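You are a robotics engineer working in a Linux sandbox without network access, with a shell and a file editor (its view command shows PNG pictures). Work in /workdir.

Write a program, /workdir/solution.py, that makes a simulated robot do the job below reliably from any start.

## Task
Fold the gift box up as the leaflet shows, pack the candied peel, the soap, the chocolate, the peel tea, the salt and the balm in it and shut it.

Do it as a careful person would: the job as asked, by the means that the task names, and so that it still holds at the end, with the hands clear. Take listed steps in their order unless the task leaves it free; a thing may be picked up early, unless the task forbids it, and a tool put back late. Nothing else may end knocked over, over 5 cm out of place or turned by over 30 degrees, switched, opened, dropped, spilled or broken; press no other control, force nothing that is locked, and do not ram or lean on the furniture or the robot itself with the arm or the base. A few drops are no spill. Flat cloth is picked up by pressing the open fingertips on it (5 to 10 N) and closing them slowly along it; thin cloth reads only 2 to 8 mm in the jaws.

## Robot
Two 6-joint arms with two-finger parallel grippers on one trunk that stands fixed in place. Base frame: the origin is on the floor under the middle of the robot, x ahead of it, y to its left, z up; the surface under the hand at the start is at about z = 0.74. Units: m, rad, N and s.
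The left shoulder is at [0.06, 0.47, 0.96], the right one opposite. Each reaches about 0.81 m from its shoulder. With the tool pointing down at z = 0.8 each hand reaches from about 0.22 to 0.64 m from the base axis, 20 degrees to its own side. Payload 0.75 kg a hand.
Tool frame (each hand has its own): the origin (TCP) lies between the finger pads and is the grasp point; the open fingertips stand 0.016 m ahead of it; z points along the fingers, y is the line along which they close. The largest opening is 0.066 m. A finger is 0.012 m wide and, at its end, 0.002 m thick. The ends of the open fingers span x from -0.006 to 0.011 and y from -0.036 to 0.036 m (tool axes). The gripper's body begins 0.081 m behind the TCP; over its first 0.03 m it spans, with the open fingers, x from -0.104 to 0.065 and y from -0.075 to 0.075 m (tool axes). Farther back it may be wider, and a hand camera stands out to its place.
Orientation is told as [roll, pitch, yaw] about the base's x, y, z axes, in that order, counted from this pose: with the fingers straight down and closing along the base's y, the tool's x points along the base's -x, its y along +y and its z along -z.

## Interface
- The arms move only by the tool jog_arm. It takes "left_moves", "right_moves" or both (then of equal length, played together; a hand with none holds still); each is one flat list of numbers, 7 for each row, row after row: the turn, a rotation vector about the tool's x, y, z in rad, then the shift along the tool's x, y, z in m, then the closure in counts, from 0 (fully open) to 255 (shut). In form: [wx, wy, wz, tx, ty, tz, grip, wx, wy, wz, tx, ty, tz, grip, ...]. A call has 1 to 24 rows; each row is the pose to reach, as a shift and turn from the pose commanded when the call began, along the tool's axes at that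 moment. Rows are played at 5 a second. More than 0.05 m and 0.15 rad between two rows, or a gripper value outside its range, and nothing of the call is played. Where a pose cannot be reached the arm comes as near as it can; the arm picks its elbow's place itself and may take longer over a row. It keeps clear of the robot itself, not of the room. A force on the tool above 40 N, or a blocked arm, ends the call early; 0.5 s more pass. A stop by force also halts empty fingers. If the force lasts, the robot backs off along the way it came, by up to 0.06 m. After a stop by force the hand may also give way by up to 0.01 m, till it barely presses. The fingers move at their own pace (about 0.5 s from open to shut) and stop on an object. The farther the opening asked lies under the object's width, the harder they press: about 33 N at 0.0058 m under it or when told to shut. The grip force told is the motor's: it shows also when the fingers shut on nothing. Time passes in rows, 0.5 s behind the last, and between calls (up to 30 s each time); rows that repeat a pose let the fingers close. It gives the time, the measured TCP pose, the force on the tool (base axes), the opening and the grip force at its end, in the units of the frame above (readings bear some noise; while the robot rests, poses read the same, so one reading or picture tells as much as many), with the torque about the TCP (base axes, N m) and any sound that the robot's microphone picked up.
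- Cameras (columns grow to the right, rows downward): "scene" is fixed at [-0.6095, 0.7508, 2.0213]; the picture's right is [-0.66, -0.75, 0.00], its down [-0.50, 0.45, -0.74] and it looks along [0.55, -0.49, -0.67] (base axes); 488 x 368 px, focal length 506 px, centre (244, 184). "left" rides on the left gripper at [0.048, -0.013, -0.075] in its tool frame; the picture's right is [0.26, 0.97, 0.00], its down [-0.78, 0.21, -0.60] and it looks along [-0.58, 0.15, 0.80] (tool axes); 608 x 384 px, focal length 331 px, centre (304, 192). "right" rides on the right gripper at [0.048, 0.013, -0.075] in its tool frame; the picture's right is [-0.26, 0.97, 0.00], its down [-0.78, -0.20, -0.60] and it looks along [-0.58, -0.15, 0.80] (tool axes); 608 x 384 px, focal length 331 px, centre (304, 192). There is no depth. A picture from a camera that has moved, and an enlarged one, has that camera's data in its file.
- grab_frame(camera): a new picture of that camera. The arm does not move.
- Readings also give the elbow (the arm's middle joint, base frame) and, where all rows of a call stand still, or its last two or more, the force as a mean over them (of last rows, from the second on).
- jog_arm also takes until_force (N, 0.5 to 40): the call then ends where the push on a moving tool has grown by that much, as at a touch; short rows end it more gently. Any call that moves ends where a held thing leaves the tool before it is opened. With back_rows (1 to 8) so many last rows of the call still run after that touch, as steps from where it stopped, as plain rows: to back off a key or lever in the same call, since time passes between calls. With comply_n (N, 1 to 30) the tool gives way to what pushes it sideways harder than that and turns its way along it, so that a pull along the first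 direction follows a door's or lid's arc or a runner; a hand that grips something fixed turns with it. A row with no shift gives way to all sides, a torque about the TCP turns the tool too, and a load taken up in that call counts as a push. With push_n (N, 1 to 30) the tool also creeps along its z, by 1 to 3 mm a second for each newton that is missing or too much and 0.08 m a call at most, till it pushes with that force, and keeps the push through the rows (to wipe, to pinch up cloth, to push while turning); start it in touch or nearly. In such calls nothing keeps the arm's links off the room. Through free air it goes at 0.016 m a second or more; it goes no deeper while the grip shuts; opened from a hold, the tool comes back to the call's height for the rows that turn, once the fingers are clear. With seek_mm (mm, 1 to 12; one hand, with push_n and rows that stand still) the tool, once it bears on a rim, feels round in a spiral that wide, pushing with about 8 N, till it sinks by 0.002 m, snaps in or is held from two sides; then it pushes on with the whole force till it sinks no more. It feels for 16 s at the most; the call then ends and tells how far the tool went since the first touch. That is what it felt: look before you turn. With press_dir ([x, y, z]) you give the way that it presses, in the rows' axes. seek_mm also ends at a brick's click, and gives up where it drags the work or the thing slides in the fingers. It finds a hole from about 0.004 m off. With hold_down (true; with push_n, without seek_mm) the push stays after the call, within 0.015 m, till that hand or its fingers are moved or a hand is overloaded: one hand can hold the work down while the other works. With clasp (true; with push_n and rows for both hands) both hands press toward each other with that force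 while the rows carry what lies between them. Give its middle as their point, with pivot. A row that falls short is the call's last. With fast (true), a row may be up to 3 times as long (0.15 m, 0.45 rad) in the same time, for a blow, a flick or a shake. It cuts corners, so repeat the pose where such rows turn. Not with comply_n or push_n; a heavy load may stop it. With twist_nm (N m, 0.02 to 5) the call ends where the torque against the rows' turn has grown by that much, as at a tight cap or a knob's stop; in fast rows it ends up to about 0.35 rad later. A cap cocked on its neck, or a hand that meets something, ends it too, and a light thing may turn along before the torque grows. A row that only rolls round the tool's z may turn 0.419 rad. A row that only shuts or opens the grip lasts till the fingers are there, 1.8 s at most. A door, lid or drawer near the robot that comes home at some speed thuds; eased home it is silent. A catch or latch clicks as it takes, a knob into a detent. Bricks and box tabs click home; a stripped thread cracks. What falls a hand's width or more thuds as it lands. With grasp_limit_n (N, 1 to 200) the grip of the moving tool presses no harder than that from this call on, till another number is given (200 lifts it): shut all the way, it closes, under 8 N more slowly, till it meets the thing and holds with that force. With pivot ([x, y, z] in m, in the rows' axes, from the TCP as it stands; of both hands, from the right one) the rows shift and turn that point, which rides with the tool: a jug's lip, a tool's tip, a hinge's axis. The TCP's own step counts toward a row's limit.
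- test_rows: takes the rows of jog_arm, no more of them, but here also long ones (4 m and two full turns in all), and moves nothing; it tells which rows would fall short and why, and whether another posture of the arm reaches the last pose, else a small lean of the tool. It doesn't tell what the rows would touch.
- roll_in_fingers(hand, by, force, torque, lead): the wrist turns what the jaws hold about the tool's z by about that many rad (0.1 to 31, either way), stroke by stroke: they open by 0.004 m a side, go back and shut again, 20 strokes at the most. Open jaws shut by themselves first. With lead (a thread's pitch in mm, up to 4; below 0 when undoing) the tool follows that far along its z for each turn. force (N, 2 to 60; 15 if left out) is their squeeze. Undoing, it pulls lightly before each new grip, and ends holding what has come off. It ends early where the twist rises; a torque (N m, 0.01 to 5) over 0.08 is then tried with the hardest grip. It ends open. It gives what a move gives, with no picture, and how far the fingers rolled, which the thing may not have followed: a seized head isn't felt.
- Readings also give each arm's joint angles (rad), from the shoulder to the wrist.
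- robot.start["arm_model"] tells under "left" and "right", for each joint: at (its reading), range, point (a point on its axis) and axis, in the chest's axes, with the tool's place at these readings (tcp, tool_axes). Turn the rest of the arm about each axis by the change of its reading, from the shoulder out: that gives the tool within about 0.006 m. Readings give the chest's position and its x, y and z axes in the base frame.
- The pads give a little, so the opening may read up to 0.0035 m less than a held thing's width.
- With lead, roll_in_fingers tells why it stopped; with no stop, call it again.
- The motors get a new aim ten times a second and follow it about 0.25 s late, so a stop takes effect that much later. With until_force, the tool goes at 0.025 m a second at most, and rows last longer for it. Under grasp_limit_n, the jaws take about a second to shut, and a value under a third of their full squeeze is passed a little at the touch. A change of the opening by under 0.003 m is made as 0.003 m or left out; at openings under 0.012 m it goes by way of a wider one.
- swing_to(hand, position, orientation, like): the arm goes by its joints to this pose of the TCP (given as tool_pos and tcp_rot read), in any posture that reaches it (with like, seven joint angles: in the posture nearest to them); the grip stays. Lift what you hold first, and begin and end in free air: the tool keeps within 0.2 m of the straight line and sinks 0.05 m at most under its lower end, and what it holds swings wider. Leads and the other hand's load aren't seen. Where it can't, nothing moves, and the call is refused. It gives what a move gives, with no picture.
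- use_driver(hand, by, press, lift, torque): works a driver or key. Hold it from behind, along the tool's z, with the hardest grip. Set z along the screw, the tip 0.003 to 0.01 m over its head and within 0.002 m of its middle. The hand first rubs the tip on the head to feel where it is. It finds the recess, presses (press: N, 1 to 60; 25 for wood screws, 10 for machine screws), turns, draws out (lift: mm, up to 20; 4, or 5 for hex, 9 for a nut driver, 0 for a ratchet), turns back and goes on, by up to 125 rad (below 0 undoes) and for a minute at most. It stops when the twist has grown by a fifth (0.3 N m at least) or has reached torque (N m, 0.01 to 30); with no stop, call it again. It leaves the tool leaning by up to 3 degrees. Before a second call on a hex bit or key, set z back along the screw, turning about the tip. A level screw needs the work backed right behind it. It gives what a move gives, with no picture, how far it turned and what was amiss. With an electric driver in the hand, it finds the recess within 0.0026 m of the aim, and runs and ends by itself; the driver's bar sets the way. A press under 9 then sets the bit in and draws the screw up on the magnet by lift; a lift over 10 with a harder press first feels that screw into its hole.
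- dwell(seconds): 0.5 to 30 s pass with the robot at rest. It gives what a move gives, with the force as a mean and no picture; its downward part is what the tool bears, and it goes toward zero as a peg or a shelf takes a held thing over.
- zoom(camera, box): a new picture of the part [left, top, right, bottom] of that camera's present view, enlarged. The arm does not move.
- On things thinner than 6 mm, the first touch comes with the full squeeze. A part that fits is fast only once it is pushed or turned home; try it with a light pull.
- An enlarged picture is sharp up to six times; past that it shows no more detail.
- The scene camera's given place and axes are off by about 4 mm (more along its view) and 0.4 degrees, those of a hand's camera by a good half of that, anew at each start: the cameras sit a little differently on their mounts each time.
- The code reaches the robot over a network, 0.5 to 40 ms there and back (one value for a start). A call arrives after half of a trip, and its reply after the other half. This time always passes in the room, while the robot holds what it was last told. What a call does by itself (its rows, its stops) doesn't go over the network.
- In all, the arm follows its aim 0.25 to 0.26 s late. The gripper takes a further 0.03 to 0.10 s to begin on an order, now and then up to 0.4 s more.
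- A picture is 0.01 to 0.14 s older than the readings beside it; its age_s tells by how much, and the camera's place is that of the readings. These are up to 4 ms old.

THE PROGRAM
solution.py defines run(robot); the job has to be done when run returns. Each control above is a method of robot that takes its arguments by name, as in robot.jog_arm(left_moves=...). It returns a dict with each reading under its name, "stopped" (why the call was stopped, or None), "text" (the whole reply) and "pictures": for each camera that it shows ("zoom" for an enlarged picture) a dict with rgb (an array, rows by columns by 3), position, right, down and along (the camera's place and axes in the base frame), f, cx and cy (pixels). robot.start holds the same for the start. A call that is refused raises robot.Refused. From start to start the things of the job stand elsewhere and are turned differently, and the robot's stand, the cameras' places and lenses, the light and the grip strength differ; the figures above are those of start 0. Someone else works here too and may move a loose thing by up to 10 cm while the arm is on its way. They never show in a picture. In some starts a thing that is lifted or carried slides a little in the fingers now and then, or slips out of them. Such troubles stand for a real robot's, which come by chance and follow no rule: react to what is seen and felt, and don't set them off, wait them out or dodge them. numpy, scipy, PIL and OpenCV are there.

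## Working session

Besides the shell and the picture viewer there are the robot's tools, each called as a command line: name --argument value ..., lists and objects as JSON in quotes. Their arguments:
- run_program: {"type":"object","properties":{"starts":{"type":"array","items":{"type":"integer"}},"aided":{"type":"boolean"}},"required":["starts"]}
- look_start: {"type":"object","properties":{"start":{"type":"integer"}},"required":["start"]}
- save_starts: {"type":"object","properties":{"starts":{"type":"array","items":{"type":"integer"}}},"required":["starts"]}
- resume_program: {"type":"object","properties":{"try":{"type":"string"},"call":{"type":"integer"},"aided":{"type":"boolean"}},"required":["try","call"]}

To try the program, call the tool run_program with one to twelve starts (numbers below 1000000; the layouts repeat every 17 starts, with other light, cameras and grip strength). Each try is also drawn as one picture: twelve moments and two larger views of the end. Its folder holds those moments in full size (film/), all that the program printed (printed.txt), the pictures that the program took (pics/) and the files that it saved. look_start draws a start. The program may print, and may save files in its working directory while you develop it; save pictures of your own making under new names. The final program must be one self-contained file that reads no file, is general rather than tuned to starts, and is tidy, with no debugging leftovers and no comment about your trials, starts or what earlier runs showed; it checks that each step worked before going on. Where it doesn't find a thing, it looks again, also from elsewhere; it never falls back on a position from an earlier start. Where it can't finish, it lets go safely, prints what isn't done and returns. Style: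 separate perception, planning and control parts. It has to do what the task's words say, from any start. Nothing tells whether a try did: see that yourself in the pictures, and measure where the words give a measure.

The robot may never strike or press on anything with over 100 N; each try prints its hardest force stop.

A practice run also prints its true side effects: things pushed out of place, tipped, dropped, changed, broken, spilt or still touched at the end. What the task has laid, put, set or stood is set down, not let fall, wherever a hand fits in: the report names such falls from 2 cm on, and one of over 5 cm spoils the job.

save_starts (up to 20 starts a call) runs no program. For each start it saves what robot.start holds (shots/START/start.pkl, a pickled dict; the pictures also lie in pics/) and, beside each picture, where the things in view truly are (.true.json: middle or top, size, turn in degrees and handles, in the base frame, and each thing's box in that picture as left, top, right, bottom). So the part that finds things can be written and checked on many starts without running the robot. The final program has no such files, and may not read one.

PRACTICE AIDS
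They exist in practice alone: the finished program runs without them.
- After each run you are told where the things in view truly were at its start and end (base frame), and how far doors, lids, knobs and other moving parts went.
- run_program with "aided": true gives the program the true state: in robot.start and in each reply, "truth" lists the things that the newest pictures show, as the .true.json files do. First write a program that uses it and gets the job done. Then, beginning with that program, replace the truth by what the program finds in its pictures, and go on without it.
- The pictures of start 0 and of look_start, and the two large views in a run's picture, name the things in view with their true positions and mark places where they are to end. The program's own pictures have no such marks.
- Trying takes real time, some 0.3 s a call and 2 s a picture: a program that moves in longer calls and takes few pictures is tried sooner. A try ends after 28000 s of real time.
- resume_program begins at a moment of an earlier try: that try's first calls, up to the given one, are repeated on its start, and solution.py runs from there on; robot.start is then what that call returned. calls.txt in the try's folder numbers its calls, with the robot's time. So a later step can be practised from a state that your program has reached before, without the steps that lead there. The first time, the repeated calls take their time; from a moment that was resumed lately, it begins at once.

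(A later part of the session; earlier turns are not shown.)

```bash
cd /workdir && wc -l src/*.py && cat src/d_planning.py
```

```text
  388 src/a_geometry.py
  443 src/b_perception.py
  260 src/c_control.py
  344 src/d_planning.py
  562 src/e_job.py
 1997 total

# ======================================================================
# Planning: the moves that the job is made of
# ======================================================================

CLEAR = 0.12
LOOKOUTS = {
    "left": [(-0.15, 0.3, 2.1, 0.85, 1.5, -0.1), (0.35, 0.2, 2.0, 0.15, 0.35, -1.65), (0.2, -0.1, 2.6, 1.3, 0.5, -2.1),
             (0.45, 0.65, 1.3, 0.0, 1.35, -2.15), (1.4, 0.55, 1.5, -1.25, 1.0, -2.35),
             (1.55, 0.1, 2.3, -1.65, 1.05, -1.85), (1.2, 0.6, 1.15, -0.1, 1.7, 0.65)],
    "right": [(0.6, 0.2, 2.1, -0.25, 0.4, -0.5), (1.4, 0.45, 1.6, -1.1, 0.75, -2.6), (0.6, 0.9, 0.85, 0.4, 1.6, -1.05),
              (0.1, 0.45, 2.0, 0.95, 1.3, -1.3), (1.4, 0.5, 1.4, -0.55, 1.6, 0.8), (0.3, 0.75, 1.4, 1.1, 1.15, 2.55),
              (0.15, -0.3, 2.6, 1.6, 0.8, 1.5)]}
PARKED = {hand: hand_pose(vec(0.33, -0.36 * MIRROR[hand], 0.97), -UP, vec(0, 1, 0)) for hand in HANDS}


# Where along its crease a flat panel is taken, how deep it is, how far it is to stay folded, how far it may be bent,
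# how the hand sways along the crease, how hard it pins the card, and where the camera then looks.
Flat = namedtuple("Flat", "at depth enough most sway force look")
FLATS = {"left side": Flat(0.04, 0.0547, 70, 139, 0, 15, (-0.11, 0.0)),
         "right side": Flat(0.06, 0.0547, 70, 139, -0.15, 17, (0.13, 0.0)),
         "inner wall": Flat(0, 0.0524, 52, 112, 0, 21, (0, -0.13)),
         "left lid wing": Flat(0.016, 0.047, 82, 170, 0, 14, (-0.1, 0.17)),
         "right lid wing": Flat(0.016, 0.047, 82, 170, 0.2, 17, (0.12, 0.17)),
         "lid flap": Flat(0, 0.0462, 45, 95, 0, 16, (0, 0.32))}


def outward(hand, point):
    """The level direction from that hand's shoulder to a point."""
    return unit((point - SHOULDER[hand]) * [1, 1, 0])


def tries(count, trouble):
    """Counts the attempts at a step, and fails when they are used up."""
    yield from range(count)
    raise Failed(trouble)


class Moves:
    """What the hands can do with the box, and what is known of it."""

    def __init__(self, body):
        self.body, self.arms = body, body.arms
        self.box = Box(FOLDING_PLACE)
        self.firm = ()

    def note(self, text):
        pass

    # ---- getting about ----

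    def move(self, hand, steps, speed=0.15):
        if not self.body.move(speed=speed, **{hand: steps}):
            raise Missed(f"the {hand} hand met something")

    def rise(self, hand, height=CLEAR):
        """Lets go of any push and takes the hand straight up."""
        arm = self.arms[hand]
        here = arm.tool if arm.push.any() else arm.goal
        if here[2, 3] < TABLE + height - 0.005:
            self.move(hand, [Step(here, push=0), shifted(here, UP * (TABLE + height - here[2, 3]))])

    def go_over(self, hand, T, width, height=CLEAR):
        """Takes the hand up and across, till it stands over the pose T with that opening."""
        arm = self.arms[hand]
        self.rise(hand, height)
        for _ in range(3):
            if arm.adrift:
                self.body.swing(hand, arm.aim)
            if self.body.travel(hand, arm.joints(shifted(T, UP * max(TABLE + height - T[2, 3], 0))), width):
                if width is not None and abs(arm.width - width) > 0.002:
                    self.body.wait(2.0)
                return
            self.body.move(**{hand: [shifted(arm.goal, 0.04 * UP)]})
        raise Missed(f"the {hand} hand met something on its way")

    def park(self, hand):
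        for _ in tries(3, f"the {hand} hand could not be drawn clear"):
            with self.attempt():
                return self.go_over(hand, PARKED[hand], None)

    def make_good(self, hand, T, local=TIP, ways=(1, 1, 1), within=0.0012):
        """Moves on by what a point of the hand still lacks of its place in the pose T."""
        arm = self.arms[hand]
        for _ in range(4):
            lack = (apply(T, local) - apply(arm.tool, local)) * ways
            if np.linalg.norm(lack) < within:
                break
            self.move(hand, [shifted(arm.goal, 0.8 * lack * min(1, 0.01 / np.linalg.norm(lack)))], 0.03)

    def stand_off(self):
        """Both hands let go of what they hold or touch, and draw back."""
        for hand, arm in sorted(self.arms.items(), key=lambda item: -item[1].push[2]):
            if arm.tool[2, 3] < TABLE + CLEAR + 0.03:
                self.body.relax(hand, min(arm.width + 0.015, OPEN) if arm.width > 0.0015 else 0.0)
                with suppress(Missed):
                    self.move(hand, [shifted(arm.goal, 0.01 * UP - 0.03 * arm.goal[:3, 2])], 0.06)
                with suppress(Missed):
                    self.rise(hand)

    @contextmanager
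    def attempt(self):
        """Frees the hands where what is tried within goes wrong, so that it can be looked at and tried again."""
        try:
            yield
        except Missed as why:
            self.note(f"MISSED {why}")
            self.stand_off()

    # ---- looking ----

    def look_round(self, hand):
        """Views of the table in very different postures of that arm; they also tell its camera's colour cast."""
        arm, views = self.arms[hand], []
        for joints in LOOKOUTS[hand]:
            self.body.travel(hand, vec(*joints), OPEN)
            views.append(self.body.look(hand))
        self.park(hand)
        arm.cast = colour_cast(views)
        for view in views:
            view.balance(arm.cast)
        return views

    def get_bearings(self):
        """Finds the flat blank, and by it how both arms truly stand."""
        for hand in HANDS:
            self.body.swing(hand, self.arms[hand].joints(PARKED[hand]))
        for _ in tries(4, "the flat box was not found"):
            found = calibrate_on_blank([view for hand in HANDS for view in self.look_round(hand)])
            if found:
                errors, self.box = found
                for hand in HANDS:
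                    self.arms[hand].errors = errors[hand]
                return

    def view_of(self, hand, point, distance=0.28, way=None, slope=66):
        """Looks at a point along the level direction `way`, from as nearly that slope as the arm allows."""
        arm = self.arms[hand]
        way = outward(hand, point) if way is None else unit(way)
        right = np.cross(UP, way)

        def tool(slope):
            along = leaning(way, 100 - slope)
            place = point - distance * leaning(way, 90 - slope)
            return pose(np.column_stack([right, np.cross(along, right), along]), place) @ inverse(arm.told_mount)

        for _ in tries(3, f"the {hand} hand could not get a view of its work"):
            with self.attempt():
                self.go_over(hand, arm.easiest(map(tool, [*range(slope, 20, -4), *range(slope, 100, 4)])), OPEN)
                return self.body.look(hand)

    def survey(self, hand, x, y, names=(), distance=0.28, guesses=(), **how):
        """Looks at that part of the box, if need be from farther off, and brings what is known of it up to date."""
        for k in tries(3, "the box was lost from sight"):
            view = self.view_of(hand, self.box.point(x + 0.02 * k, y), distance + 0.04 * k, **how)
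            box, agreement = likeliest_box(view, guesses or [self.box], names, self.firm)
            self.note_fit(view, box, agreement)
            if agreement.share() > (0.75, 0.65, 0.5)[k]:
                self.box = box
                return view

    # ---- holding and shifting the box ----

    def press(self, hand, x, y, force, lean):
        """Presses the shut fingers on a panel that lies flat, and learns by the touch how high they truly are."""
        arm = self.arms[hand]
        T = finger_pose(self.box.point(x, y, CARD / 2), leaning(vec(0, MIRROR[hand], 0), lean), vec(0, 1, 0))
        self.go_over(hand, T, 0)
        self.move(hand, [shifted(T, 0.012 * UP)])
        self.move(hand, [T, Step(push=-force / 2 * UP), Step(push=-force * UP)], 0.03)
        lift = arm.lift + TABLE + CARD - arm.lowest()
        if abs(lift) > 0.0045:
            raise Missed(f"the {hand} fingers did not come down on the card")
        arm.lift = lift

    def slide(self, place):
        """The left hand presses on the box's floor and slides the box to that place, where it goes on holding it."""
        arm = self.arms["left"]
        self.press("left", 0, 0.04, 15, 35)
        shift = vec(*(place[:2] - self.box.place[:2]), 0)
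        end = apply(arm.tool, TIP) + shift
        self.move("left", [shifted(arm.goal, shift)], 0.06)
        self.box = self.box.moved(shift)
        for _ in range(5):
            lack = (end - apply(arm.tool, TIP)) * [1, 1, 0]
            if np.linalg.norm(lack) < 0.002:
                break
            self.move("left", [shifted(arm.goal, lack)], 0.04)
        self.move("left", [arm.tool], 0.04)

    def slide_to(self, place, within=0.012):
        """Sees to it that the box lies at that place, however it is turned."""
        for _ in tries(5, "the box could not be slid into place"):
            if apart(self.box.place, place) < within:
                return
            self.park("right")
            with self.attempt():
                self.slide(place)
            self.survey("left", 0, 0.04)

    def take(self, hand, name, point, along, states, force=15, depth=0.035, width=0.03):
        """Grips a standing panel so that the hand can follow it through those states of the box."""
        arm = self.arms[hand]
        grips = [Grip(name, point, along, side) for side in (1, -1)]
        grips = [grip for grip in grips if all(arm.at_ease(grip.on(box)) for box in states)]
        if not grips:
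            raise Missed(f"the {hand} hand cannot reach the {name}")
        grip = min(grips, key=lambda grip: max(abs(arm.joints(grip.on(box))[5]) for box in states))
        T = pose(grip.on(states[0])[:3, :3], grip.on(self.box)[:3, 3])
        above = shifted(T, -depth * T[:3, 2])
        self.go_over(hand, above, width)
        self.move(hand, [above])
        self.make_good(hand, above, within=0.002)
        self.body.limit_grip(hand, force)
        self.move(hand, [shifted(arm.goal, depth * T[:3, 2])], 0.06)
        self.make_good(hand, T)
        self.move(hand, [Step(width=0)] * 6)
        self.note("  gripped")
        if not 0.0008 < arm.width < 0.008:
            raise Missed(f"the {name} is not in the fingers")
        return grip

    def let_go(self, hand, width=0.026, depth=0.04):
        arm = self.arms[hand]
        self.move(hand, [Step(arm.tool, push=0)] + [Step(width=width)] * 2, 0.05)
        self.move(hand, [shifted(arm.goal, -depth * arm.goal[:3, 2])], 0.08)

    def carry(self, place):
        """The left hand takes the box to that place by its near side."""
        arm, start = self.arms["left"], self.box.place
        way = [Box(start + t * (place - start), self.box.angles) for t in np.linspace(0, 1, 5)]
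        self.take("left", "left side", (-0.129, 0.04, 0), (1, 0), way)
        held = inverse(self.box.frame) @ arm.tool
        self.move("left", [shifted(box.frame @ held, 0.004 * UP) for box in way] + [way[-1].frame @ held], 0.07)
        self.box = way[-1]
        self.make_good("left", self.box.frame @ held, within=0.002)
        self.let_go("left")

    def bring_to(self, place, within=0.012, askew=4):
        """Sees to it that the box stands at that place, square to the robot."""
        for _ in tries(4, "the box could not be put in place"):
            if apart(self.box.place, place) < within and abs(self.box.place[2] - place[2]) < rad(askew):
                return
            self.park("right")
            with self.attempt():
                self.carry(place)
            self.survey("left", 0, 0.04)

    # ---- folding a panel that lies flat, with one hand ----

    def land(self, hand, T, width, force, aside=0.0):
        """Comes down from above, by `aside` beside the pose T, then goes to that pose and presses there."""
        hover, high = shifted(T, 0.006 * UP), shifted(T, 0.06 * UP + aside)
        self.go_over(hand, high, width)
        self.move(hand, [high])
        self.make_good(hand, high, within=0.002)
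        self.move(hand, [shifted(hover, aside), hover], 0.08)
        self.make_good(hand, hover)
        self.move(hand, [shifted(self.arms[hand].goal, -0.006 * UP), Step(push=-force / 2 * UP),
                         Step(push=-force * UP)], 0.03)

    def stroke(self, name, force):
        """One left finger pins the card behind a crease, while the other takes the panel's edge up."""
        at, depth, _, most, sway, _, _ = FLATS[name]
        hand, arm, crease, sway = "left", self.arms["left"], Crease(self.box, name, at), self.box.way(0, sway)
        side = 1 if np.cross(crease.up, crease.out) @ outward(hand, crease.hinge) < 0 else -1
        reach, height = depth * np.cos(rad(crease.fold)), depth * np.sin(rad(max(crease.fold, 0)))
        flat = crease.fold < 9

        def rolled(point, finger, degrees, gap):
            return finger_pose(point, unit(sway - crease.way(degrees + 90)), side * crease.way(degrees), finger, gap)

        self.body.limit_grip(hand, 12 if flat else 8)
        if flat:
            width = min(depth + (0.004 if name == "inner wall" else 0.014), OPEN)
            foot = crease.hinge + (depth + 0.006) * crease.out - CARD / 2 * UP
            self.land(hand, rolled(foot, side, -6, width), width, 3)
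            foot = foot - 0.007 * crease.out
            self.move(hand, [shifted(arm.goal, -0.007 * crease.out)], 0.02)
            self.make_good(hand, rolled(foot, side, -6, width), pad_end(side, width), (1, 1, 0), 0.0015)
            foot = apply(arm.tool, pad_end(side, width)) * [1, 1, 0] + TABLE * UP
            self.move(hand, [Step(rolled(foot, side, -5, width), push=-(force + 3) * UP)], 0.02)
            level = arm.lowest(side)
            for degrees in np.arange(-3.3, 1.5, 0.35):
                self.move(hand, [rolled(foot, side, degrees, width)], 0.02)
                if arm.lowest(side) > max(level + 0.0003, arm.lowest(-side) - 0.0033):
                    break
            self.note(f"  level {degrees:.1f} rise {(arm.lowest(side) - level) * 1000:.2f}")
            start, back, height = degrees - 0.4, arm.width - depth, 0.0
        else:
            start, back = -1.0, min(OPEN - 0.005 - reach + FLARE * height, 0.032)
            T = rolled(crease.hinge - back * crease.out + CARD / 2 * UP, -side, start, OPEN)
            self.land(hand, T, OPEN, force, 0.006 * crease.out)
        pin = apply(arm.tool, pad_end(-side, arm.width)) * [1, 1, 0] + (TABLE + CARD) * UP
        back = back if flat else (crease.hinge - pin) @ crease.out

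        def lead(degrees):
            """By how much the panel is ahead of the hand's roll while its edge sticks to the finger."""
            return np.arcsin(min((height + back * np.sin(rad(degrees))) / depth, 0.93))

        def carried(degrees):
            gap = depth * np.cos(lead(degrees)) + back * np.cos(rad(degrees)) - FLARE * height
            return Step(rolled(pin, -side, degrees, gap), gap - (0.010 if flat else 0.007))

        roll = next((a for a in range(42, 15, -1)
                     if a + np.degrees(lead(a)) <= most and arm.reaches(rolled(pin, -side, a, 0), 0.05)), 15)
        self.move(hand, [carried(start)] * 5, 0.02)
        self.note("  touch")
        if flat:
            self.move(hand, [carried(a) for a in np.r_[np.arange(start, 4, 0.5), np.linspace(4, 16, 9)]], 0.035)
            self.body.wait(4.0)
            self.note("  paused")
        rolls = np.linspace(16, roll, 17) if flat else np.r_[np.arange(start, 4), np.linspace(4, roll, 17)]
        self.move(hand, [carried(a) for a in rolls], 0.035)
        fold = roll + np.degrees(lead(roll))
        if lead(roll) > rad(58) and most > 120:
            self.note("  rolled")
            lean = rad(roll) + FLARE
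            fold = min(np.degrees(lean + np.arccos(-np.cos(lean) * back / depth)), most)
            gap = (back * np.sin(rad(fold)) + CARD) / np.sin(rad(fold - roll))
            self.body.limit_grip(hand, 16)
            self.move(hand, [Step(rolled(pin, -side, roll, gap), max(gap - 0.006, 0), -(force + 2) * UP)], 0.008)
        self.body.wait(6.0)
        self.note(f"  held {fold:.0f} back {back * 1000:.1f} grip {arm.grip * 1000:.1f}")
        self.move(hand, [Step(rolled(pin, -side, roll, OPEN), OPEN, -10 * UP)], 0.02)
        self.move(hand, [Step(arm.tool, push=0), shifted(rolled(pin, -side, roll, OPEN), 0.005 * UP),
                         shifted(rolled(pin + 0.004 * crease.out, -side, 15, OPEN), 0.012 * UP)], 0.06)
        self.box = self.box.folded({name: rad(min(rest_after(fold), 90))})

    def fold_flat_panel(self, name):
        """Strokes a panel up until it stays folded far enough: more firmly after a slip, less so after a stop."""
        home, plan, extra = self.box.place, FLATS[name], 0
        for _ in tries(18, f"the {name} would not fold"):
            before, change = self.box.fold(name), -3
            if before > plan.enough:
                return
            self.slide_to(home, 0.035)
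            with self.attempt():
                self.stroke(name, plan.force + extra)
                change = 2
            self.survey("left", *plan.look, [name], way=self.box.way(0, -1))
            self.note(f"{name} force {plan.force + extra}")
            if change < 0 or self.box.fold(name) < before + 5:
                extra = np.clip(extra + change, -6, 6)
```

```bash
cd /workdir && cat src/e_job.py
```

```text
# ======================================================================
# Planning: the job, step by step
# ======================================================================

EAR_PLACE = vec(0.368, 0.21, 0.0)
FRONT_PLACE = vec(0.355, 0.025, 0.0)
LID_PLACE = vec(0.415, 0.03, 0.0)
PACKING_PLACE = vec(0.36, -0.02, 0.0)
FRONT = ("front wall", "wall top", "inner wall")
FRONT_STATES = [(0, 0, 60), (20, 0, 55), (36, 5, 52), (52, 32, 72), (90, 85, 95)]
TRAY = {"left side": 89, "right side": 89, "left front ear": 90, "right front ear": 90}
ROLL_COURSE = [(0, 55), (8, 80), (13, 105), (25, 120), (60, 120)]
RIDGE_Y, RIDGE_Z = -0.0765, 0.0595
FORMER_X = 0.06
BACKSTOP_Y = HALF_Y + CARD / 2 + 0.0015
SLOTS = {False: [(0.056, -0.024), (-0.056, -0.024), (0.0, 0.034)],
         True: [(0.057, 0.032), (-0.057, 0.032), (0.0, -0.023)]}
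GIFT_SPOTS = sorted((vec(x, y, TABLE) for x in np.arange(0.28, 0.73, 0.04) for y in np.arange(-0.54, -0.05, 0.04)),
                    key=lambda spot: apart(spot, (0.4, -0.26)))
GRASP_HEIGHT, GRASP_FORCE = 0.007, 4


def in_radians(degrees):
    return {name: rad(angle) for name, angle in degrees.items()}


def past_leaflet(points):
    """How far the points reach into the room ahead that is left to the leaflet."""
    points = points[points[:, 1] < 0.23]
    return np.max(points[:, 0] - 0.595 - 0.3 * (points[:, 2] - TABLE), initial=-1.0)


class Job(Moves):
    """The leaflet's steps, each tried until it is seen to be done."""

    # ---- the sides and their ears ----

    def fold_sides(self):
        shift = vec(0.335, 0.145 - 0.09 * self.box.place[2], 0) - self.box.point(-HALF_X, 0.04)
        allowed = max(past_leaflet(self.box.corners()), 0)
        shift[0] -= max(past_leaflet(self.box.moved(shift).corners()) - allowed, 0)
        self.slide_to(self.box.moved(shift).place)
        self.fold_flat_panel("left side")
        self.bring_to(FOLDING_PLACE)
        self.fold_flat_panel("right side")

    def square_side(self, name, end=146.5):
        """Presses a side down into the box, farther than a stroke takes it, so that it stays upright."""
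        arm, crease = self.arms["left"], Crease(self.box, name, 0.03)

        def on_side(degrees):
            along = leaning(-crease.out, np.interp(degrees, (78, 135), (14, 5)))
            return hand_pose(crease.point(degrees, 0.045, CARD / 2 + 0.002), along, self.box.way(1, 0))

        start, force = shifted(on_side(min(crease.fold, 76)), 0.012 * crease.out), 10
        self.go_over("left", start, 0)
        self.move("left", [start])
        self.note(f"  beside {self.box.local(apply(arm.tool, TIP)) * 1000}")
        self.move("left", [on_side(a) for a in np.linspace(78, end, 8)], 0.04)
        for _ in range(12):
            self.move("left", [Step(push=-force * UP)] * 3)
            force = np.clip(force + 0.7 * (end - crease.angle_of(apply(arm.tool, TIP))), 0, 34)
            self.note(f"  side {crease.angle_of(apply(arm.tool, TIP)):.1f} next {force:.0f} {self.box.local(apply(arm.tool, TIP)) * 1000}")
        self.move("left", [Step(arm.tool, push=0)] + [on_side(a) for a in np.linspace(140, 80, 6)] + [start], 0.05)

    def square_sides(self):
        self.bring_to(EAR_PLACE)
        for name in ("left side", "right side"):
            ears = [ear for ear in NAMES if PANELS[ear][0] == name]
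            for _ in tries(3, f"the {name} would not stand upright"):
                self.bring_to(EAR_PLACE, 0.03, 12)
                with self.attempt():
                    self.hold_blank(0, -0.11)
                    self.square_side(name)
                    self.box = self.box.folded(in_radians({name: 87} | dict.fromkeys(ears, -12)))
                self.survey("left", 0, 0, [name, *ears])
                self.note(name)
                if self.box.fold(name) > 83:
                    break

    def hold_blank(self, x, y):
        """The right hand presses there on the part of the blank that still lies flat, unless it does so already."""
        right = self.arms["right"]
        if not right.push.any() or apart(right.tool[:3, 3], self.box.point(x, y)) > 0.04:
            self.park("left")
            self.press("right", x, y, 15, 38)

    def fold_ear(self, name, end=155):
        """Grips an ear, turns it well past square, holds it there and brings it back to where it rests."""
        wall, (x, y), _, _ = PANELS[name]
        across, along = np.sign(x), np.sign(y)

        def states(*degrees):
            return [self.box.folded({wall: rad(89.5), name: rad(a)}) for a in np.linspace(*degrees, 8)]

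        there, back = states(max(self.box.fold(name), -22), end), states(end, rest_after(end) - 4)
        grip = self.take("left", name, (across * 0.131, along * 0.119, 0), (-across, 0), there, 20)
        self.move("left", [grip.on(box) for box in there], 0.05)
        self.make_good("left", grip.on(there[-1]))
        self.body.wait(6.0)
        self.note("  turned")
        self.box = self.box.folded({name: back[-1].angles[name]})
        self.move("left", [grip.on(box) for box in back], 0.05)
        self.let_go("left")

    def fold_ears(self):
        for name, hold in (("left back ear", -0.06), ("right back ear", -0.06), ("right front ear", -0.06),
                           ("left front ear", 0.07)):
            for _ in tries(4, f"the {name} would not fold"):
                self.bring_to(EAR_PLACE, 0.03, 12)
                with self.attempt():
                    self.hold_blank(hold, -0.175)
                    self.fold_ear(name)
                self.survey("left", 0, 0, [name])
                self.note(name)
                if self.box.fold(name) > 83:
                    break
        self.park("right")

    # ---- the front wall ----

    def front(self, wall, top, inner):
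        return self.box.folded(in_radians(dict(zip(FRONT, (wall, top, inner)))))

    def raise_front_wall(self):
        """Grips the inner wall and lifts the front wall by it, long enough for its crease to set."""
        wall, inner = self.box.fold("front wall"), self.box.fold("inner wall")
        there = [self.front(a, 0, b) for a, b in np.linspace((wall, inner), (70, 46), 9)]
        back = [self.front(a, 0, b) for a, b in np.linspace((70, 46), (40, 54), 4)]
        grip = self.take("right", "inner wall", (-0.05, -0.185, 0), (0, 1), there, 20)
        self.move("right", [grip.on(box) for box in there], 0.05)
        self.make_good("right", grip.on(there[-1]))
        self.body.wait(6.0)
        self.note("  raised")
        self.move("right", [grip.on(box) for box in back], 0.05)
        self.box = back[-1]
        self.let_go("right")

    def under_front_wall(self, degrees, force=0, off=0.0):
        """The open right hand with its lower fingertip on the front wall, folded by that angle."""
        crease, inward = Crease(self.box, "front wall", FORMER_X), self.box.way(0, 1)
        tip = crease.point(degrees, 0.053, CARD / 2 + off)
        return Step(hand_pose(tip, leaning(inward, 52), inward, pad_end(-1, OPEN)), OPEN,
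                    force * crease.way(degrees + 90))

    def former(self, top, inner):
        """One fingertip on the upright front wall and the other on the inner wall, with its creases so folded."""
        box, inward = self.front(90, top, inner), self.box.way(0, 1)
        tip = Crease(box, "front wall", FORMER_X).point(90, 0.033)
        span = Crease(box, "inner wall", FORMER_X).point(inner, 0.026) - tip
        lean = np.clip(np.degrees(np.arctan2(span @ UP, span @ inward)), -3, 52)
        gap = min(np.linalg.norm(span), OPEN)
        return Step(hand_pose(tip, leaning(inward, lean), inward, pad_end(-1, gap)), gap,
                    5 * inward - 3 * np.sin(rad(top + inner)) * UP)

    def roll_front_wall(self):
        """One finger stands the front wall up against the ears; the other then draws the inner wall over and down."""
        right, wall = self.arms["right"], self.box.fold("front wall")
        under = self.under_front_wall(wall, off=0.006).tool
        start = shifted(under, -0.05 * under[:3, 2])
        self.body.limit_grip("right", 30)
        self.go_over("right", start, OPEN)
        self.move("right", [start])
        self.make_good("right", start, within=0.002)
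        self.move("right", [under], 0.05)
        self.note("  ready")
        self.move("right", [self.under_front_wall(a, f) for a, f in np.linspace((wall, 1), (94, 6), 8)], 0.04)
        self.box = self.box.moved(self.box.way(0, self.box.local(apply(right.tool, pad_end(-1, right.width)))[1]
                                               + HALF_Y + CARD / 2))
        self.note(f"  up {self.box.place * 1000}")
        self.move("right", [self.former(*ROLL_COURSE[0])], 0.03)
        for first, last in zip(ROLL_COURSE, ROLL_COURSE[1:]):
            self.move("right", [self.former(*state) for state in np.linspace(first, last, 8)], 0.04)
            self.note(f"  formed {np.round(last[:3])}")
        self.move("right", [Step(width=0)] * 8)
        self.body.wait(3.0)
        self.note("  squeezed")
        if not 0.005 < right.width < 0.024:
            raise Missed("the front wall is not between the fingers")
        self.move("right", [Step(right.tool, push=0)], 0.02)
        self.box = self.front(90, 35, 128).folded(in_radians(TRAY))

    def press_tabs_home(self):
        """The left fingers press on the wall's top, beside the right ones that hold it folded, till the tabs click."""
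        self.survey("left", -0.03, 0.01, distance=0.3, slope=54)
        self.note("  seen")
        T = hand_pose(self.box.point(-0.078, RIDGE_Y, RIDGE_Z), leaning(self.box.way(0.55, -1), 31), self.box.way(1, 0))
        away = shifted(T, self.box.way(0, 0.06, 0.05))
        self.go_over("left", away, 0)
        self.move("left", [shifted(T, 0.012 * UP)])
        self.make_good("left", shifted(T, 0.012 * UP))
        self.move("left", [shifted(self.arms["left"].goal, -0.012 * UP)], 0.02)
        clicks = self.body.clicks
        self.move("left", [Step(push=-force * UP) for force in (5, 10, 15)], 0.02)
        for _ in range(4):
            for squeeze, force in ((30, 15), (14, 24), (8, 29), (5, 32)):
                self.body.limit_grip("right", squeeze)
                self.move("left", [Step(push=-force * UP)] * 10)
                self.note(f"  squeeze {squeeze} push {force}")
            if self.body.clicks > clicks:
                break
        self.body.wait(4.0)
        self.move("left", [Step(self.arms["left"].tool, push=0), shifted(T, 0.012 * UP), away])
        self.let_go("right", 0.03)

    def fold_front(self):
        self.fold_flat_panel("inner wall")
        for k in tries(5, "the front wall would not lock"):
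            self.bring_to(FRONT_PLACE)
            with self.attempt():
                self.press("left", 0, 0.04, 15, 35)
                self.survey("right", 0, -0.1, ["inner wall"] if self.box.fold("front wall") < 28 else ())
                self.note("front held")
                for _ in range(3):
                    if self.box.fold("front wall") > 28:
                        self.roll_front_wall()
                        self.press_tabs_home()
                        break
                    self.raise_front_wall()
                    self.survey("right", 0, -0.07, ["front wall", "inner wall"])
                    self.note("front raised")
            self.park("right")
            self.survey("left", 0, -0.04, guesses=[self.front(*state) for state in FRONT_STATES], slope=58)
            self.note("front")
            if self.box.fold("front wall") > 84 and (self.body.clicks or k > 1):
                break
        self.box = self.front(*FRONT_STATES[-1]).folded(in_radians(TRAY))
        self.firm = (*FRONT, *TRAY)

    # ---- the back wall and the lid ----

    def crease_lid(self):
        """Creases the lid's wings and its flap while the lid still lies on the table."""
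        self.slide_to(LID_PLACE)
        for name in ("left lid wing", "right lid wing", "lid flap"):
            self.fold_flat_panel(name)

    def hold_by_ridge(self):
        """The right fingers press on the front wall's top, well out of the lid's way."""
        T = hand_pose(self.box.point(0, RIDGE_Y, RIDGE_Z), leaning(self.box.way(0, 1), 52), self.box.way(0, 1))
        self.go_over("right", T, 0, 0.14)
        self.move("right", [shifted(T, 0.012 * UP)])
        self.make_good("right", shifted(T, 0.012 * UP))
        self.move("right", [shifted(self.arms["right"].goal, -0.012 * UP), Step(push=-6 * UP), Step(push=-12 * UP)], 0.03)

    def back(self, wall, lid, flap=None):
        return self.box.folded(in_radians({"back wall": wall, "lid": lid} | ({"lid flap": flap} if flap else {})))

    def from_behind(self, point, lean):
        """The left hand's pose with its shut fingertips at that point, pointing toward the box's front."""
        return hand_pose(point, leaning(self.box.way(0, -1), lean), self.box.way(0, 1, -1))

    def behind_lid(self, wall, lid, radius, lean=72):
        return self.from_behind(Crease(self.back(wall, lid), "lid").point(lid, radius, CARD / 2 + 0.002), lean)

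    def lift_lid(self):
        """Lifts the lid by its flap, so that it stays far enough off the table for a finger to get under it."""
        there = [self.back(0.3 * a, 0.7 * a) for a in np.linspace(self.box.fold("back wall", "lid"), 46, 6)]
        back = [self.back(0.3 * a, 0.7 * a) for a in np.linspace(46, 18, 4)]
        grip = self.take("left", "lid flap", (0.0, 0.315, 0), (0, -1), there)
        self.move("left", [grip.on(box) for box in there], 0.08)
        self.make_good("left", grip.on(there[-1]), within=0.003)
        self.body.wait(5.0)
        self.note("  lifted")
        self.move("left", [grip.on(box) for box in back], 0.08)
        self.box = back[-1]
        self.let_go("left")
        self.note("  let go")

    def push_back_wall_up(self):
        """The left fingers get under the lid, work down to its crease and push the back wall upright."""
        scoop = [self.from_behind(self.box.point(0, y, z), lean) for y, z, lean in
                 ((0.315, 0.012, 45), (0.272, 0.012, 45), (0.258, 0.06, 70), (0.215, 0.07, 75), (0.165, 0.06, 72))]
        self.go_over("left", scoop[0], 0, 0.14)
        self.move("left", scoop, 0.07)
        self.note("  under")
        for wall, lid in ((30, 36), (45, 33), (60, 32), (75, 30), (90, 28)):
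            T = self.behind_lid(wall, lid, 0.048)
            self.move("left", [T], 0.05)
            self.make_good("left", T, within=0.003)
            self.note(f"  wall {wall} {lid}")
        self.body.wait(6.0)
        self.note("  held")
        self.move("left", [self.behind_lid(70, 22, 0.048), self.behind_lid(45, 12, 0.055)], 0.08)
        self.box = self.back(48, 12)
        self.leave_lid()

    def leave_lid(self):
        """The left hand comes out from under the lid."""
        out = shifted(self.arms["left"].goal, self.box.way(0, 0.08))
        self.move("left", [out, shifted(out, self.box.way(0, 0.02, 0.08))])

    def raise_back_wall(self):
        self.bring_to(PACKING_PLACE, 0.008, 3)
        for _ in tries(3, "the back wall would not stand up"):
            with self.attempt():
                self.hold_by_ridge()
                self.lift_lid()
                self.push_back_wall_up()
            self.survey("right", 0, 0.03, ["back wall", "lid"], 0.33)
            self.note("back wall")
            if self.box.fold("back wall") > 30:
                return

    # ---- packing ----

    def look_into_box(self):
        """The gifts that lie in the box."""
        view = self.survey("right", 0, 0, distance=0.33)
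        gifts = find_gifts(view, self.box.point(0, 0, CARD / 2), 0.11)
        return {name: gift for name, gift in gifts.items()
                if np.all(abs(self.box.local(gift.foot)[:2]) < (HALF_X - 0.015, HALF_Y - 0.015))}

    def look_for_gifts(self, names, distance):
        """Looks over the table from that distance, until those gifts have been seen or all of it has."""
        gifts, unseen = {}, GIFT_SPOTS
        while unseen and len(gifts) < len(names):
            slope = int(np.interp(apart(unseen[0], SHOULDER["right"]), (0.22, 0.38), (82, 66)))
            view = self.view_of("right", unseen[0], distance, slope=slope)
            gifts |= {name: gift for name, gift in find_gifts(view, unseen[0], 0.25).items() if name in names}
            unseen = [spot for spot in unseen[1:] if apart(spot, unseen[0]) > 0.2 or not view.shows(spot, 0.05)]
        return gifts

    def grasp_pose(self, foot, way, lean):
        """The right hand round a gift, leaning toward `way` and closing across it."""
        return hand_pose(foot + GRASP_HEIGHT * UP, leaning(way, lean), np.cross(UP, way))

    def can_grasp(self, foot, way, lean, others):
        """Whether the arm reaches that grasp, with the hand clear of the leaflet and the other gifts."""
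        T = self.grasp_pose(foot, way, lean)
        tips = [apply(T, pad_end(side, OPEN + 0.008)) for side in (1, -1)]
        return (all(self.arms["right"].at_ease(shifted(T, height * UP)) for height in (0, 0.08))
                and past_leaflet(apply(T, np.vstack(hand_hulls(OPEN)))) < max(past_leaflet(foot[None]) + 0.03, 0)
                and all(other.gap_to(tip) > 0.008 for other in others for tip in tips))

    def plain_grasp(self, gift, others):
        """The way and lean of a grasp with which the gift can go into the box, if there is room for one."""
        out = outward("right", gift.foot)
        ways = [turn(rad(a) * UP) @ out for a in range(-120, 121, 30)] if gift.round else [gift.along, -gift.along]
        grasps = [(way, lean) for lean in (12, 18) for way in sorted(ways, key=lambda way: -way @ out)]
        return next((grasp for grasp in grasps if self.can_grasp(gift.foot, *grasp, others)), None)

    def pick(self, gift, way, lean):
        """Checks from close above where the gift lies, grips it and tells the hand's pose against its foot."""
        arm = self.arms["right"]
        T = self.grasp_pose(gift.foot, way, lean)
        hover = shifted(T, -0.07 * T[:3, 2])
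        self.go_over("right", hover, OPEN)
        self.move("right", [hover])
        seen = find_gifts(self.body.look("right"), gift.foot, 0.04).get(gift.name)
        self.note_gift(gift, seen)
        if not seen or apart(seen.foot, gift.foot) > 0.02:
            raise Missed(f"the {gift.name} is no longer where it was")
        if not gift.round:
            way = max((s * a for a in (seen.along, np.cross(UP, seen.along)) for s in (1, -1)), key=lambda a: a @ way)
        T = self.grasp_pose(seen.foot, way, lean)
        self.body.limit_grip("right", GRASP_FORCE)
        self.move("right", [shifted(T, 0.022 * UP)], 0.1)
        self.make_good("right", shifted(T, 0.022 * UP))
        self.move("right", [shifted(arm.goal, -0.022 * UP)], 0.05)
        self.make_good("right", T)
        self.move("right", [Step(width=0)] * 9)
        self.note("  picked")
        if not gift.kind.width - 0.005 < arm.width < gift.kind.length + 0.003:
            raise Missed(f"the {gift.name} is not in the fingers")
        return apply(arm.tool, TIP)[2] - TABLE

    def set_down(self, foot, way, lean, height, over):
        """Carries the held gift at the height `over`, sets it down and lets it go."""
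        arm = self.arms["right"]
        T = shifted(self.grasp_pose(foot, way, lean), (height - GRASP_HEIGHT) * UP)
        self.go_over("right", T, None, over)
        self.move("right", [shifted(T, 0.022 * UP)], 0.08)
        if not self.holds_gift():
            raise Missed("the gift slipped out of the fingers")
        self.make_good("right", shifted(T, 0.022 * UP))
        self.move("right", [shifted(arm.goal, -0.0225 * UP)], 0.04)
        self.make_good("right", shifted(T, -0.0005 * UP), ways=(0, 0, 1))
        self.note("  down")
        self.move("right", [Step(width=min(arm.width + 0.007, OPEN))] * 5)
        self.move("right", [shifted(arm.goal, 0.02 * UP)], 0.05)

    def holds_gift(self):
        return self.arms["right"].grip == 0 and self.arms["right"].width > 0.03

    def transfer(self, gift, way, lean, foot, new_way, over):
        """Takes a gift to another place; where the way there is barred, it goes back to its old one."""
        height = self.pick(gift, way, lean)
        try:
            self.set_down(foot, new_way, lean, height, over)
        finally:
            if self.holds_gift():
                self.set_down(gift.foot, way, lean, height, over)

    def fetch(self, gift, others):
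        """Brings a gift that lies far out or hemmed in to a free spot near by, where a plain grasp takes it."""
        out = outward("right", gift.foot)
        ways = [turn(rad(a) * UP) @ gift.along for a in range(0, 360, 30 if gift.round else 90)]
        grasps = [(way, lean) for lean in (12, 18, 24, 28, 34, 40, 0) for way in sorted(ways, key=lambda way: -way @ out)]
        spots = [vec(x, y, TABLE) for x in np.arange(0.34, 0.53, 0.03) for y in np.arange(-0.42, -0.2, 0.03)]
        spots = [spot for spot in sorted(spots, key=lambda spot: apart(spot, gift.foot))
                 if apart(spot, gift.foot) > 0.05 and all(apart(spot, other.foot) > 0.08 for other in others)]
        for way, lean in (grasp for grasp in grasps if self.can_grasp(gift.foot, *grasp, others)):
            for spot, R in product(spots, [turn(rad(a) * UP) for a in (0, 40, -40, 80, -80)]):
                there = Gift(gift.name, spot, R @ gift.along)
                if self.can_grasp(spot, R @ way, lean, others) and self.plain_grasp(there, others):
                    self.transfer(gift, way, lean, spot, R @ way, 0.06)
                    return there
        raise Failed(f"the {gift.name} is out of reach")

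    def pack(self):
        self.park("left")
        loose = {}
        for k in tries(24, "not all gifts could be packed"):
            packed = self.look_into_box()
            self.note(f"packed {[(n[:4], np.round(self.box.local(g.foot)[:2] * 1000).tolist()) for n, g in packed.items()]}")
            names = [name for name in GIFTS if name not in packed]
            if not names:
                return
            if names[0] not in loose:
                loose = self.look_for_gifts(names, (0.38, 0.33, 0.43)[k % 3])
            if names[0] not in loose:
                continue
            others, loose = loose, {}
            gift = others.pop(names[0])
            with self.attempt():
                if not self.plain_grasp(gift, others.values()):
                    gift = self.fetch(gift, others.values())
                way, lean = self.plain_grasp(gift, others.values())
                slots = [self.box.point(x, y, CARD / 2) for x, y in SLOTS[gift.round]]
                slot = max(slots, key=lambda slot: min([0.04] + [apart(slot, g.foot) for g in packed.values()]))
                self.transfer(gift, way, lean, slot, self.box.way(1, 0), 0.095)
                loose = others

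    # ---- shutting ----

    def tilt_lid_over(self, end=62):
        """The left fingers stand the back wall up and push the lid over, till its flap hangs above the front wall."""
        wall, lid = self.box.fold("back wall"), self.box.fold("lid")
        near = shifted(self.behind_lid(wall, lid, 0.052), self.box.way(0, 0.01))
        far = shifted(near, self.box.way(0, 0.08))
        self.go_over("left", shifted(far, self.box.way(0, 0.02)), 0, 0.17)
        self.move("left", [far, near], 0.1)
        course = np.r_[np.linspace((wall, lid, 0.052), (89, max(lid, 28), 0.052), 5),
                       np.linspace((89, max(lid, 28), 0.052), (89, end, 0.08), 5)[1:]]
        self.move("left", [self.behind_lid(*state) for state in course], 0.05)
        self.note("  tilted")
        self.box = self.back(89, end)

    def leave_ridge(self):
        here = self.arms["right"].tool
        self.move("right", [Step(here, push=0)] + [shifted(here, self.box.way(0, y, z)) for y, z in
                                                   ((-0.004, 0.005), (-0.06, 0.01), (-0.07, 0.12))], 0.08)

    def tucker(self, lid, flap, off=0.0, force=0):
        """The open right hand astride the flap's crease: one fingertip on the lid, the other on the flap."""
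        box = self.back(90, lid, flap)
        upper = Crease(box, "lid").point(lid, 0.127)
        span = upper - Crease(box, "lid flap").point(flap, 0.03, CARD / 2 + off)
        gap = min(np.linalg.norm(span), OPEN)
        return Step(hand_pose(upper, np.cross(span, box.way(1, 0)), span, pad_end(1, gap)), gap, box.way(0, force))

    def on_lid(self, lid):
        """The open right hand with just one fingertip on the lid."""
        point, inward = Crease(self.back(90, lid), "lid").point(lid, 0.127), self.box.way(0, 1)
        return Step(hand_pose(point, leaning(inward, 20), inward, pad_end(1, 0.06)), 0.06, 0)

    def take_over_lid(self):
        """The right hand comes down astride the flap's crease and holds the lid in the left one's stead."""
        lid, flap = self.box.fold("back wall", "lid") - 90, self.box.fold("lid flap")
        steps = [self.tucker(a, flap, 0.006) for a in np.linspace(max(lid - 2, 54), max(lid + 2, 64), 4)]
        over = shifted(steps[0].tool, 0.015 * UP)
        self.go_over("right", over, steps[0].width, 0.17)
        self.move("right", [over])
        self.make_good("right", over, within=0.002)
        self.move("right", steps, 0.05)
        self.note("  on lid")

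    def feel_back_wall(self):
        """Learns from the left fingers, which lie against the back wall, how far the box has slid."""
        y = self.box.local(apply(self.arms["left"].tool, TIP))[1]
        self.box = self.box.moved(self.box.way(0, y - BACKSTOP_Y))

    def back_the_box(self):
        """The left fingers leave the lid and stand against the back wall, to take what the flap pushes back."""
        left, T = self.arms["left"], self.from_behind(self.box.point(0, BACKSTOP_Y, 0.047), 70)
        near = shifted(T, self.box.way(0, 0.03))
        self.move("left", [shifted(left.tool, self.box.way(0, 0.02, 0.01)),
                           shifted(near, self.box.way(0, 0.005, 0.04)), near], 0.08)
        self.make_good("left", near, within=0.002)
        self.note("  behind")
        self.move("left", [shifted(left.goal, self.box.way(0, -0.03))], 0.03)
        self.make_good("left", T, ways=(0, 1, 0), within=0.002)
        self.feel_back_wall()
        self.note("  backstop")

    def tuck_flap(self, peak=106):
        """Bends the flap under and lowers the lid till the flap's edge is behind the front wall."""
        right = self.arms["right"]
        for lid, flap, force in ((65, 80, 1), (66, peak, 2)):
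            self.move("right", [self.tucker(lid, flap, force=force)], 0.03)
            self.feel_back_wall()
            step = self.tucker(lid, flap)
            self.make_good("right", step.tool, pad_end(-1, step.width), (0, 1, 1), 0.0015)
            self.note(f"  tuck {lid} {flap}")
        lead = right.goal[:3, 3] - step.tool[:3, 3]
        steps = self.tucker(71, peak), self.tucker(76, peak - 4)
        self.move("right", [Step(shifted(step.tool, lead), step.width) for step in steps], 0.03)
        self.note("  in")
        self.move("right", [self.on_lid(76)], 0.03)

    def press_lid_home(self):
        left, right, shut = self.arms["left"], self.arms["right"], self.on_lid(91)
        self.move("right", [self.on_lid(84), shut], 0.03)
        self.make_good("right", shut.tool, pad_end(1, shut.width), (0, 0, 1))
        self.body.wait(8.0)
        self.note("  down")
        self.move("left", [shifted(left.tool, self.box.way(0, 0.03, 0.03))], 0.05)
        self.note("  left off")
        self.move("right", [shifted(right.goal, 0.005 * UP), shifted(right.goal, 0.04 * UP)], 0.02)
        self.note("  right off")
        self.box = self.back(88, 93, 87)

    def shut(self):
        for _ in tries(3, "the lid would not stay shut"):
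            with self.attempt():
                self.hold_by_ridge()
                self.tilt_lid_over()
                self.leave_ridge()
                self.survey("right", 0, -0.02, ["lid"], 0.36, slope=50)
                self.note("half shut")
                self.take_over_lid()
                self.back_the_box()
                self.tuck_flap()
                self.press_lid_home()
            self.park("left")
            self.body.wait(5.0)
            self.survey("right", 0, 0, ["back wall", "lid"], 0.32, way=self.box.way(1, 0), slope=58)
            self.note("shut")
            if self.box.fold("back wall", "lid") > 175:
                break
        self.park("right")


STEPS = {"finding the flat box": Job.get_bearings, "folding the sides up": Job.fold_sides,
         "squaring the sides": Job.square_sides, "folding the ears in": Job.fold_ears,
         "folding and locking the front wall": Job.fold_front, "creasing the lid's wings and flap": Job.crease_lid,
         "raising the back wall": Job.raise_back_wall, "packing the gifts": Job.pack, "shutting the lid": Job.shut}


def run(robot):
    job, left = Job(Body(robot)), list(STEPS)
    try:
        while left:
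            STEPS[left[0]](job)
            del left[0]
        print("The box is folded, packed and shut.")
    except (Failed, robot.Refused) as why:
        print(f"Stopped because {why}. Not done: {', '.join(left)}.")
        with suppress(Failed, robot.Refused):
            job.stand_off()
```

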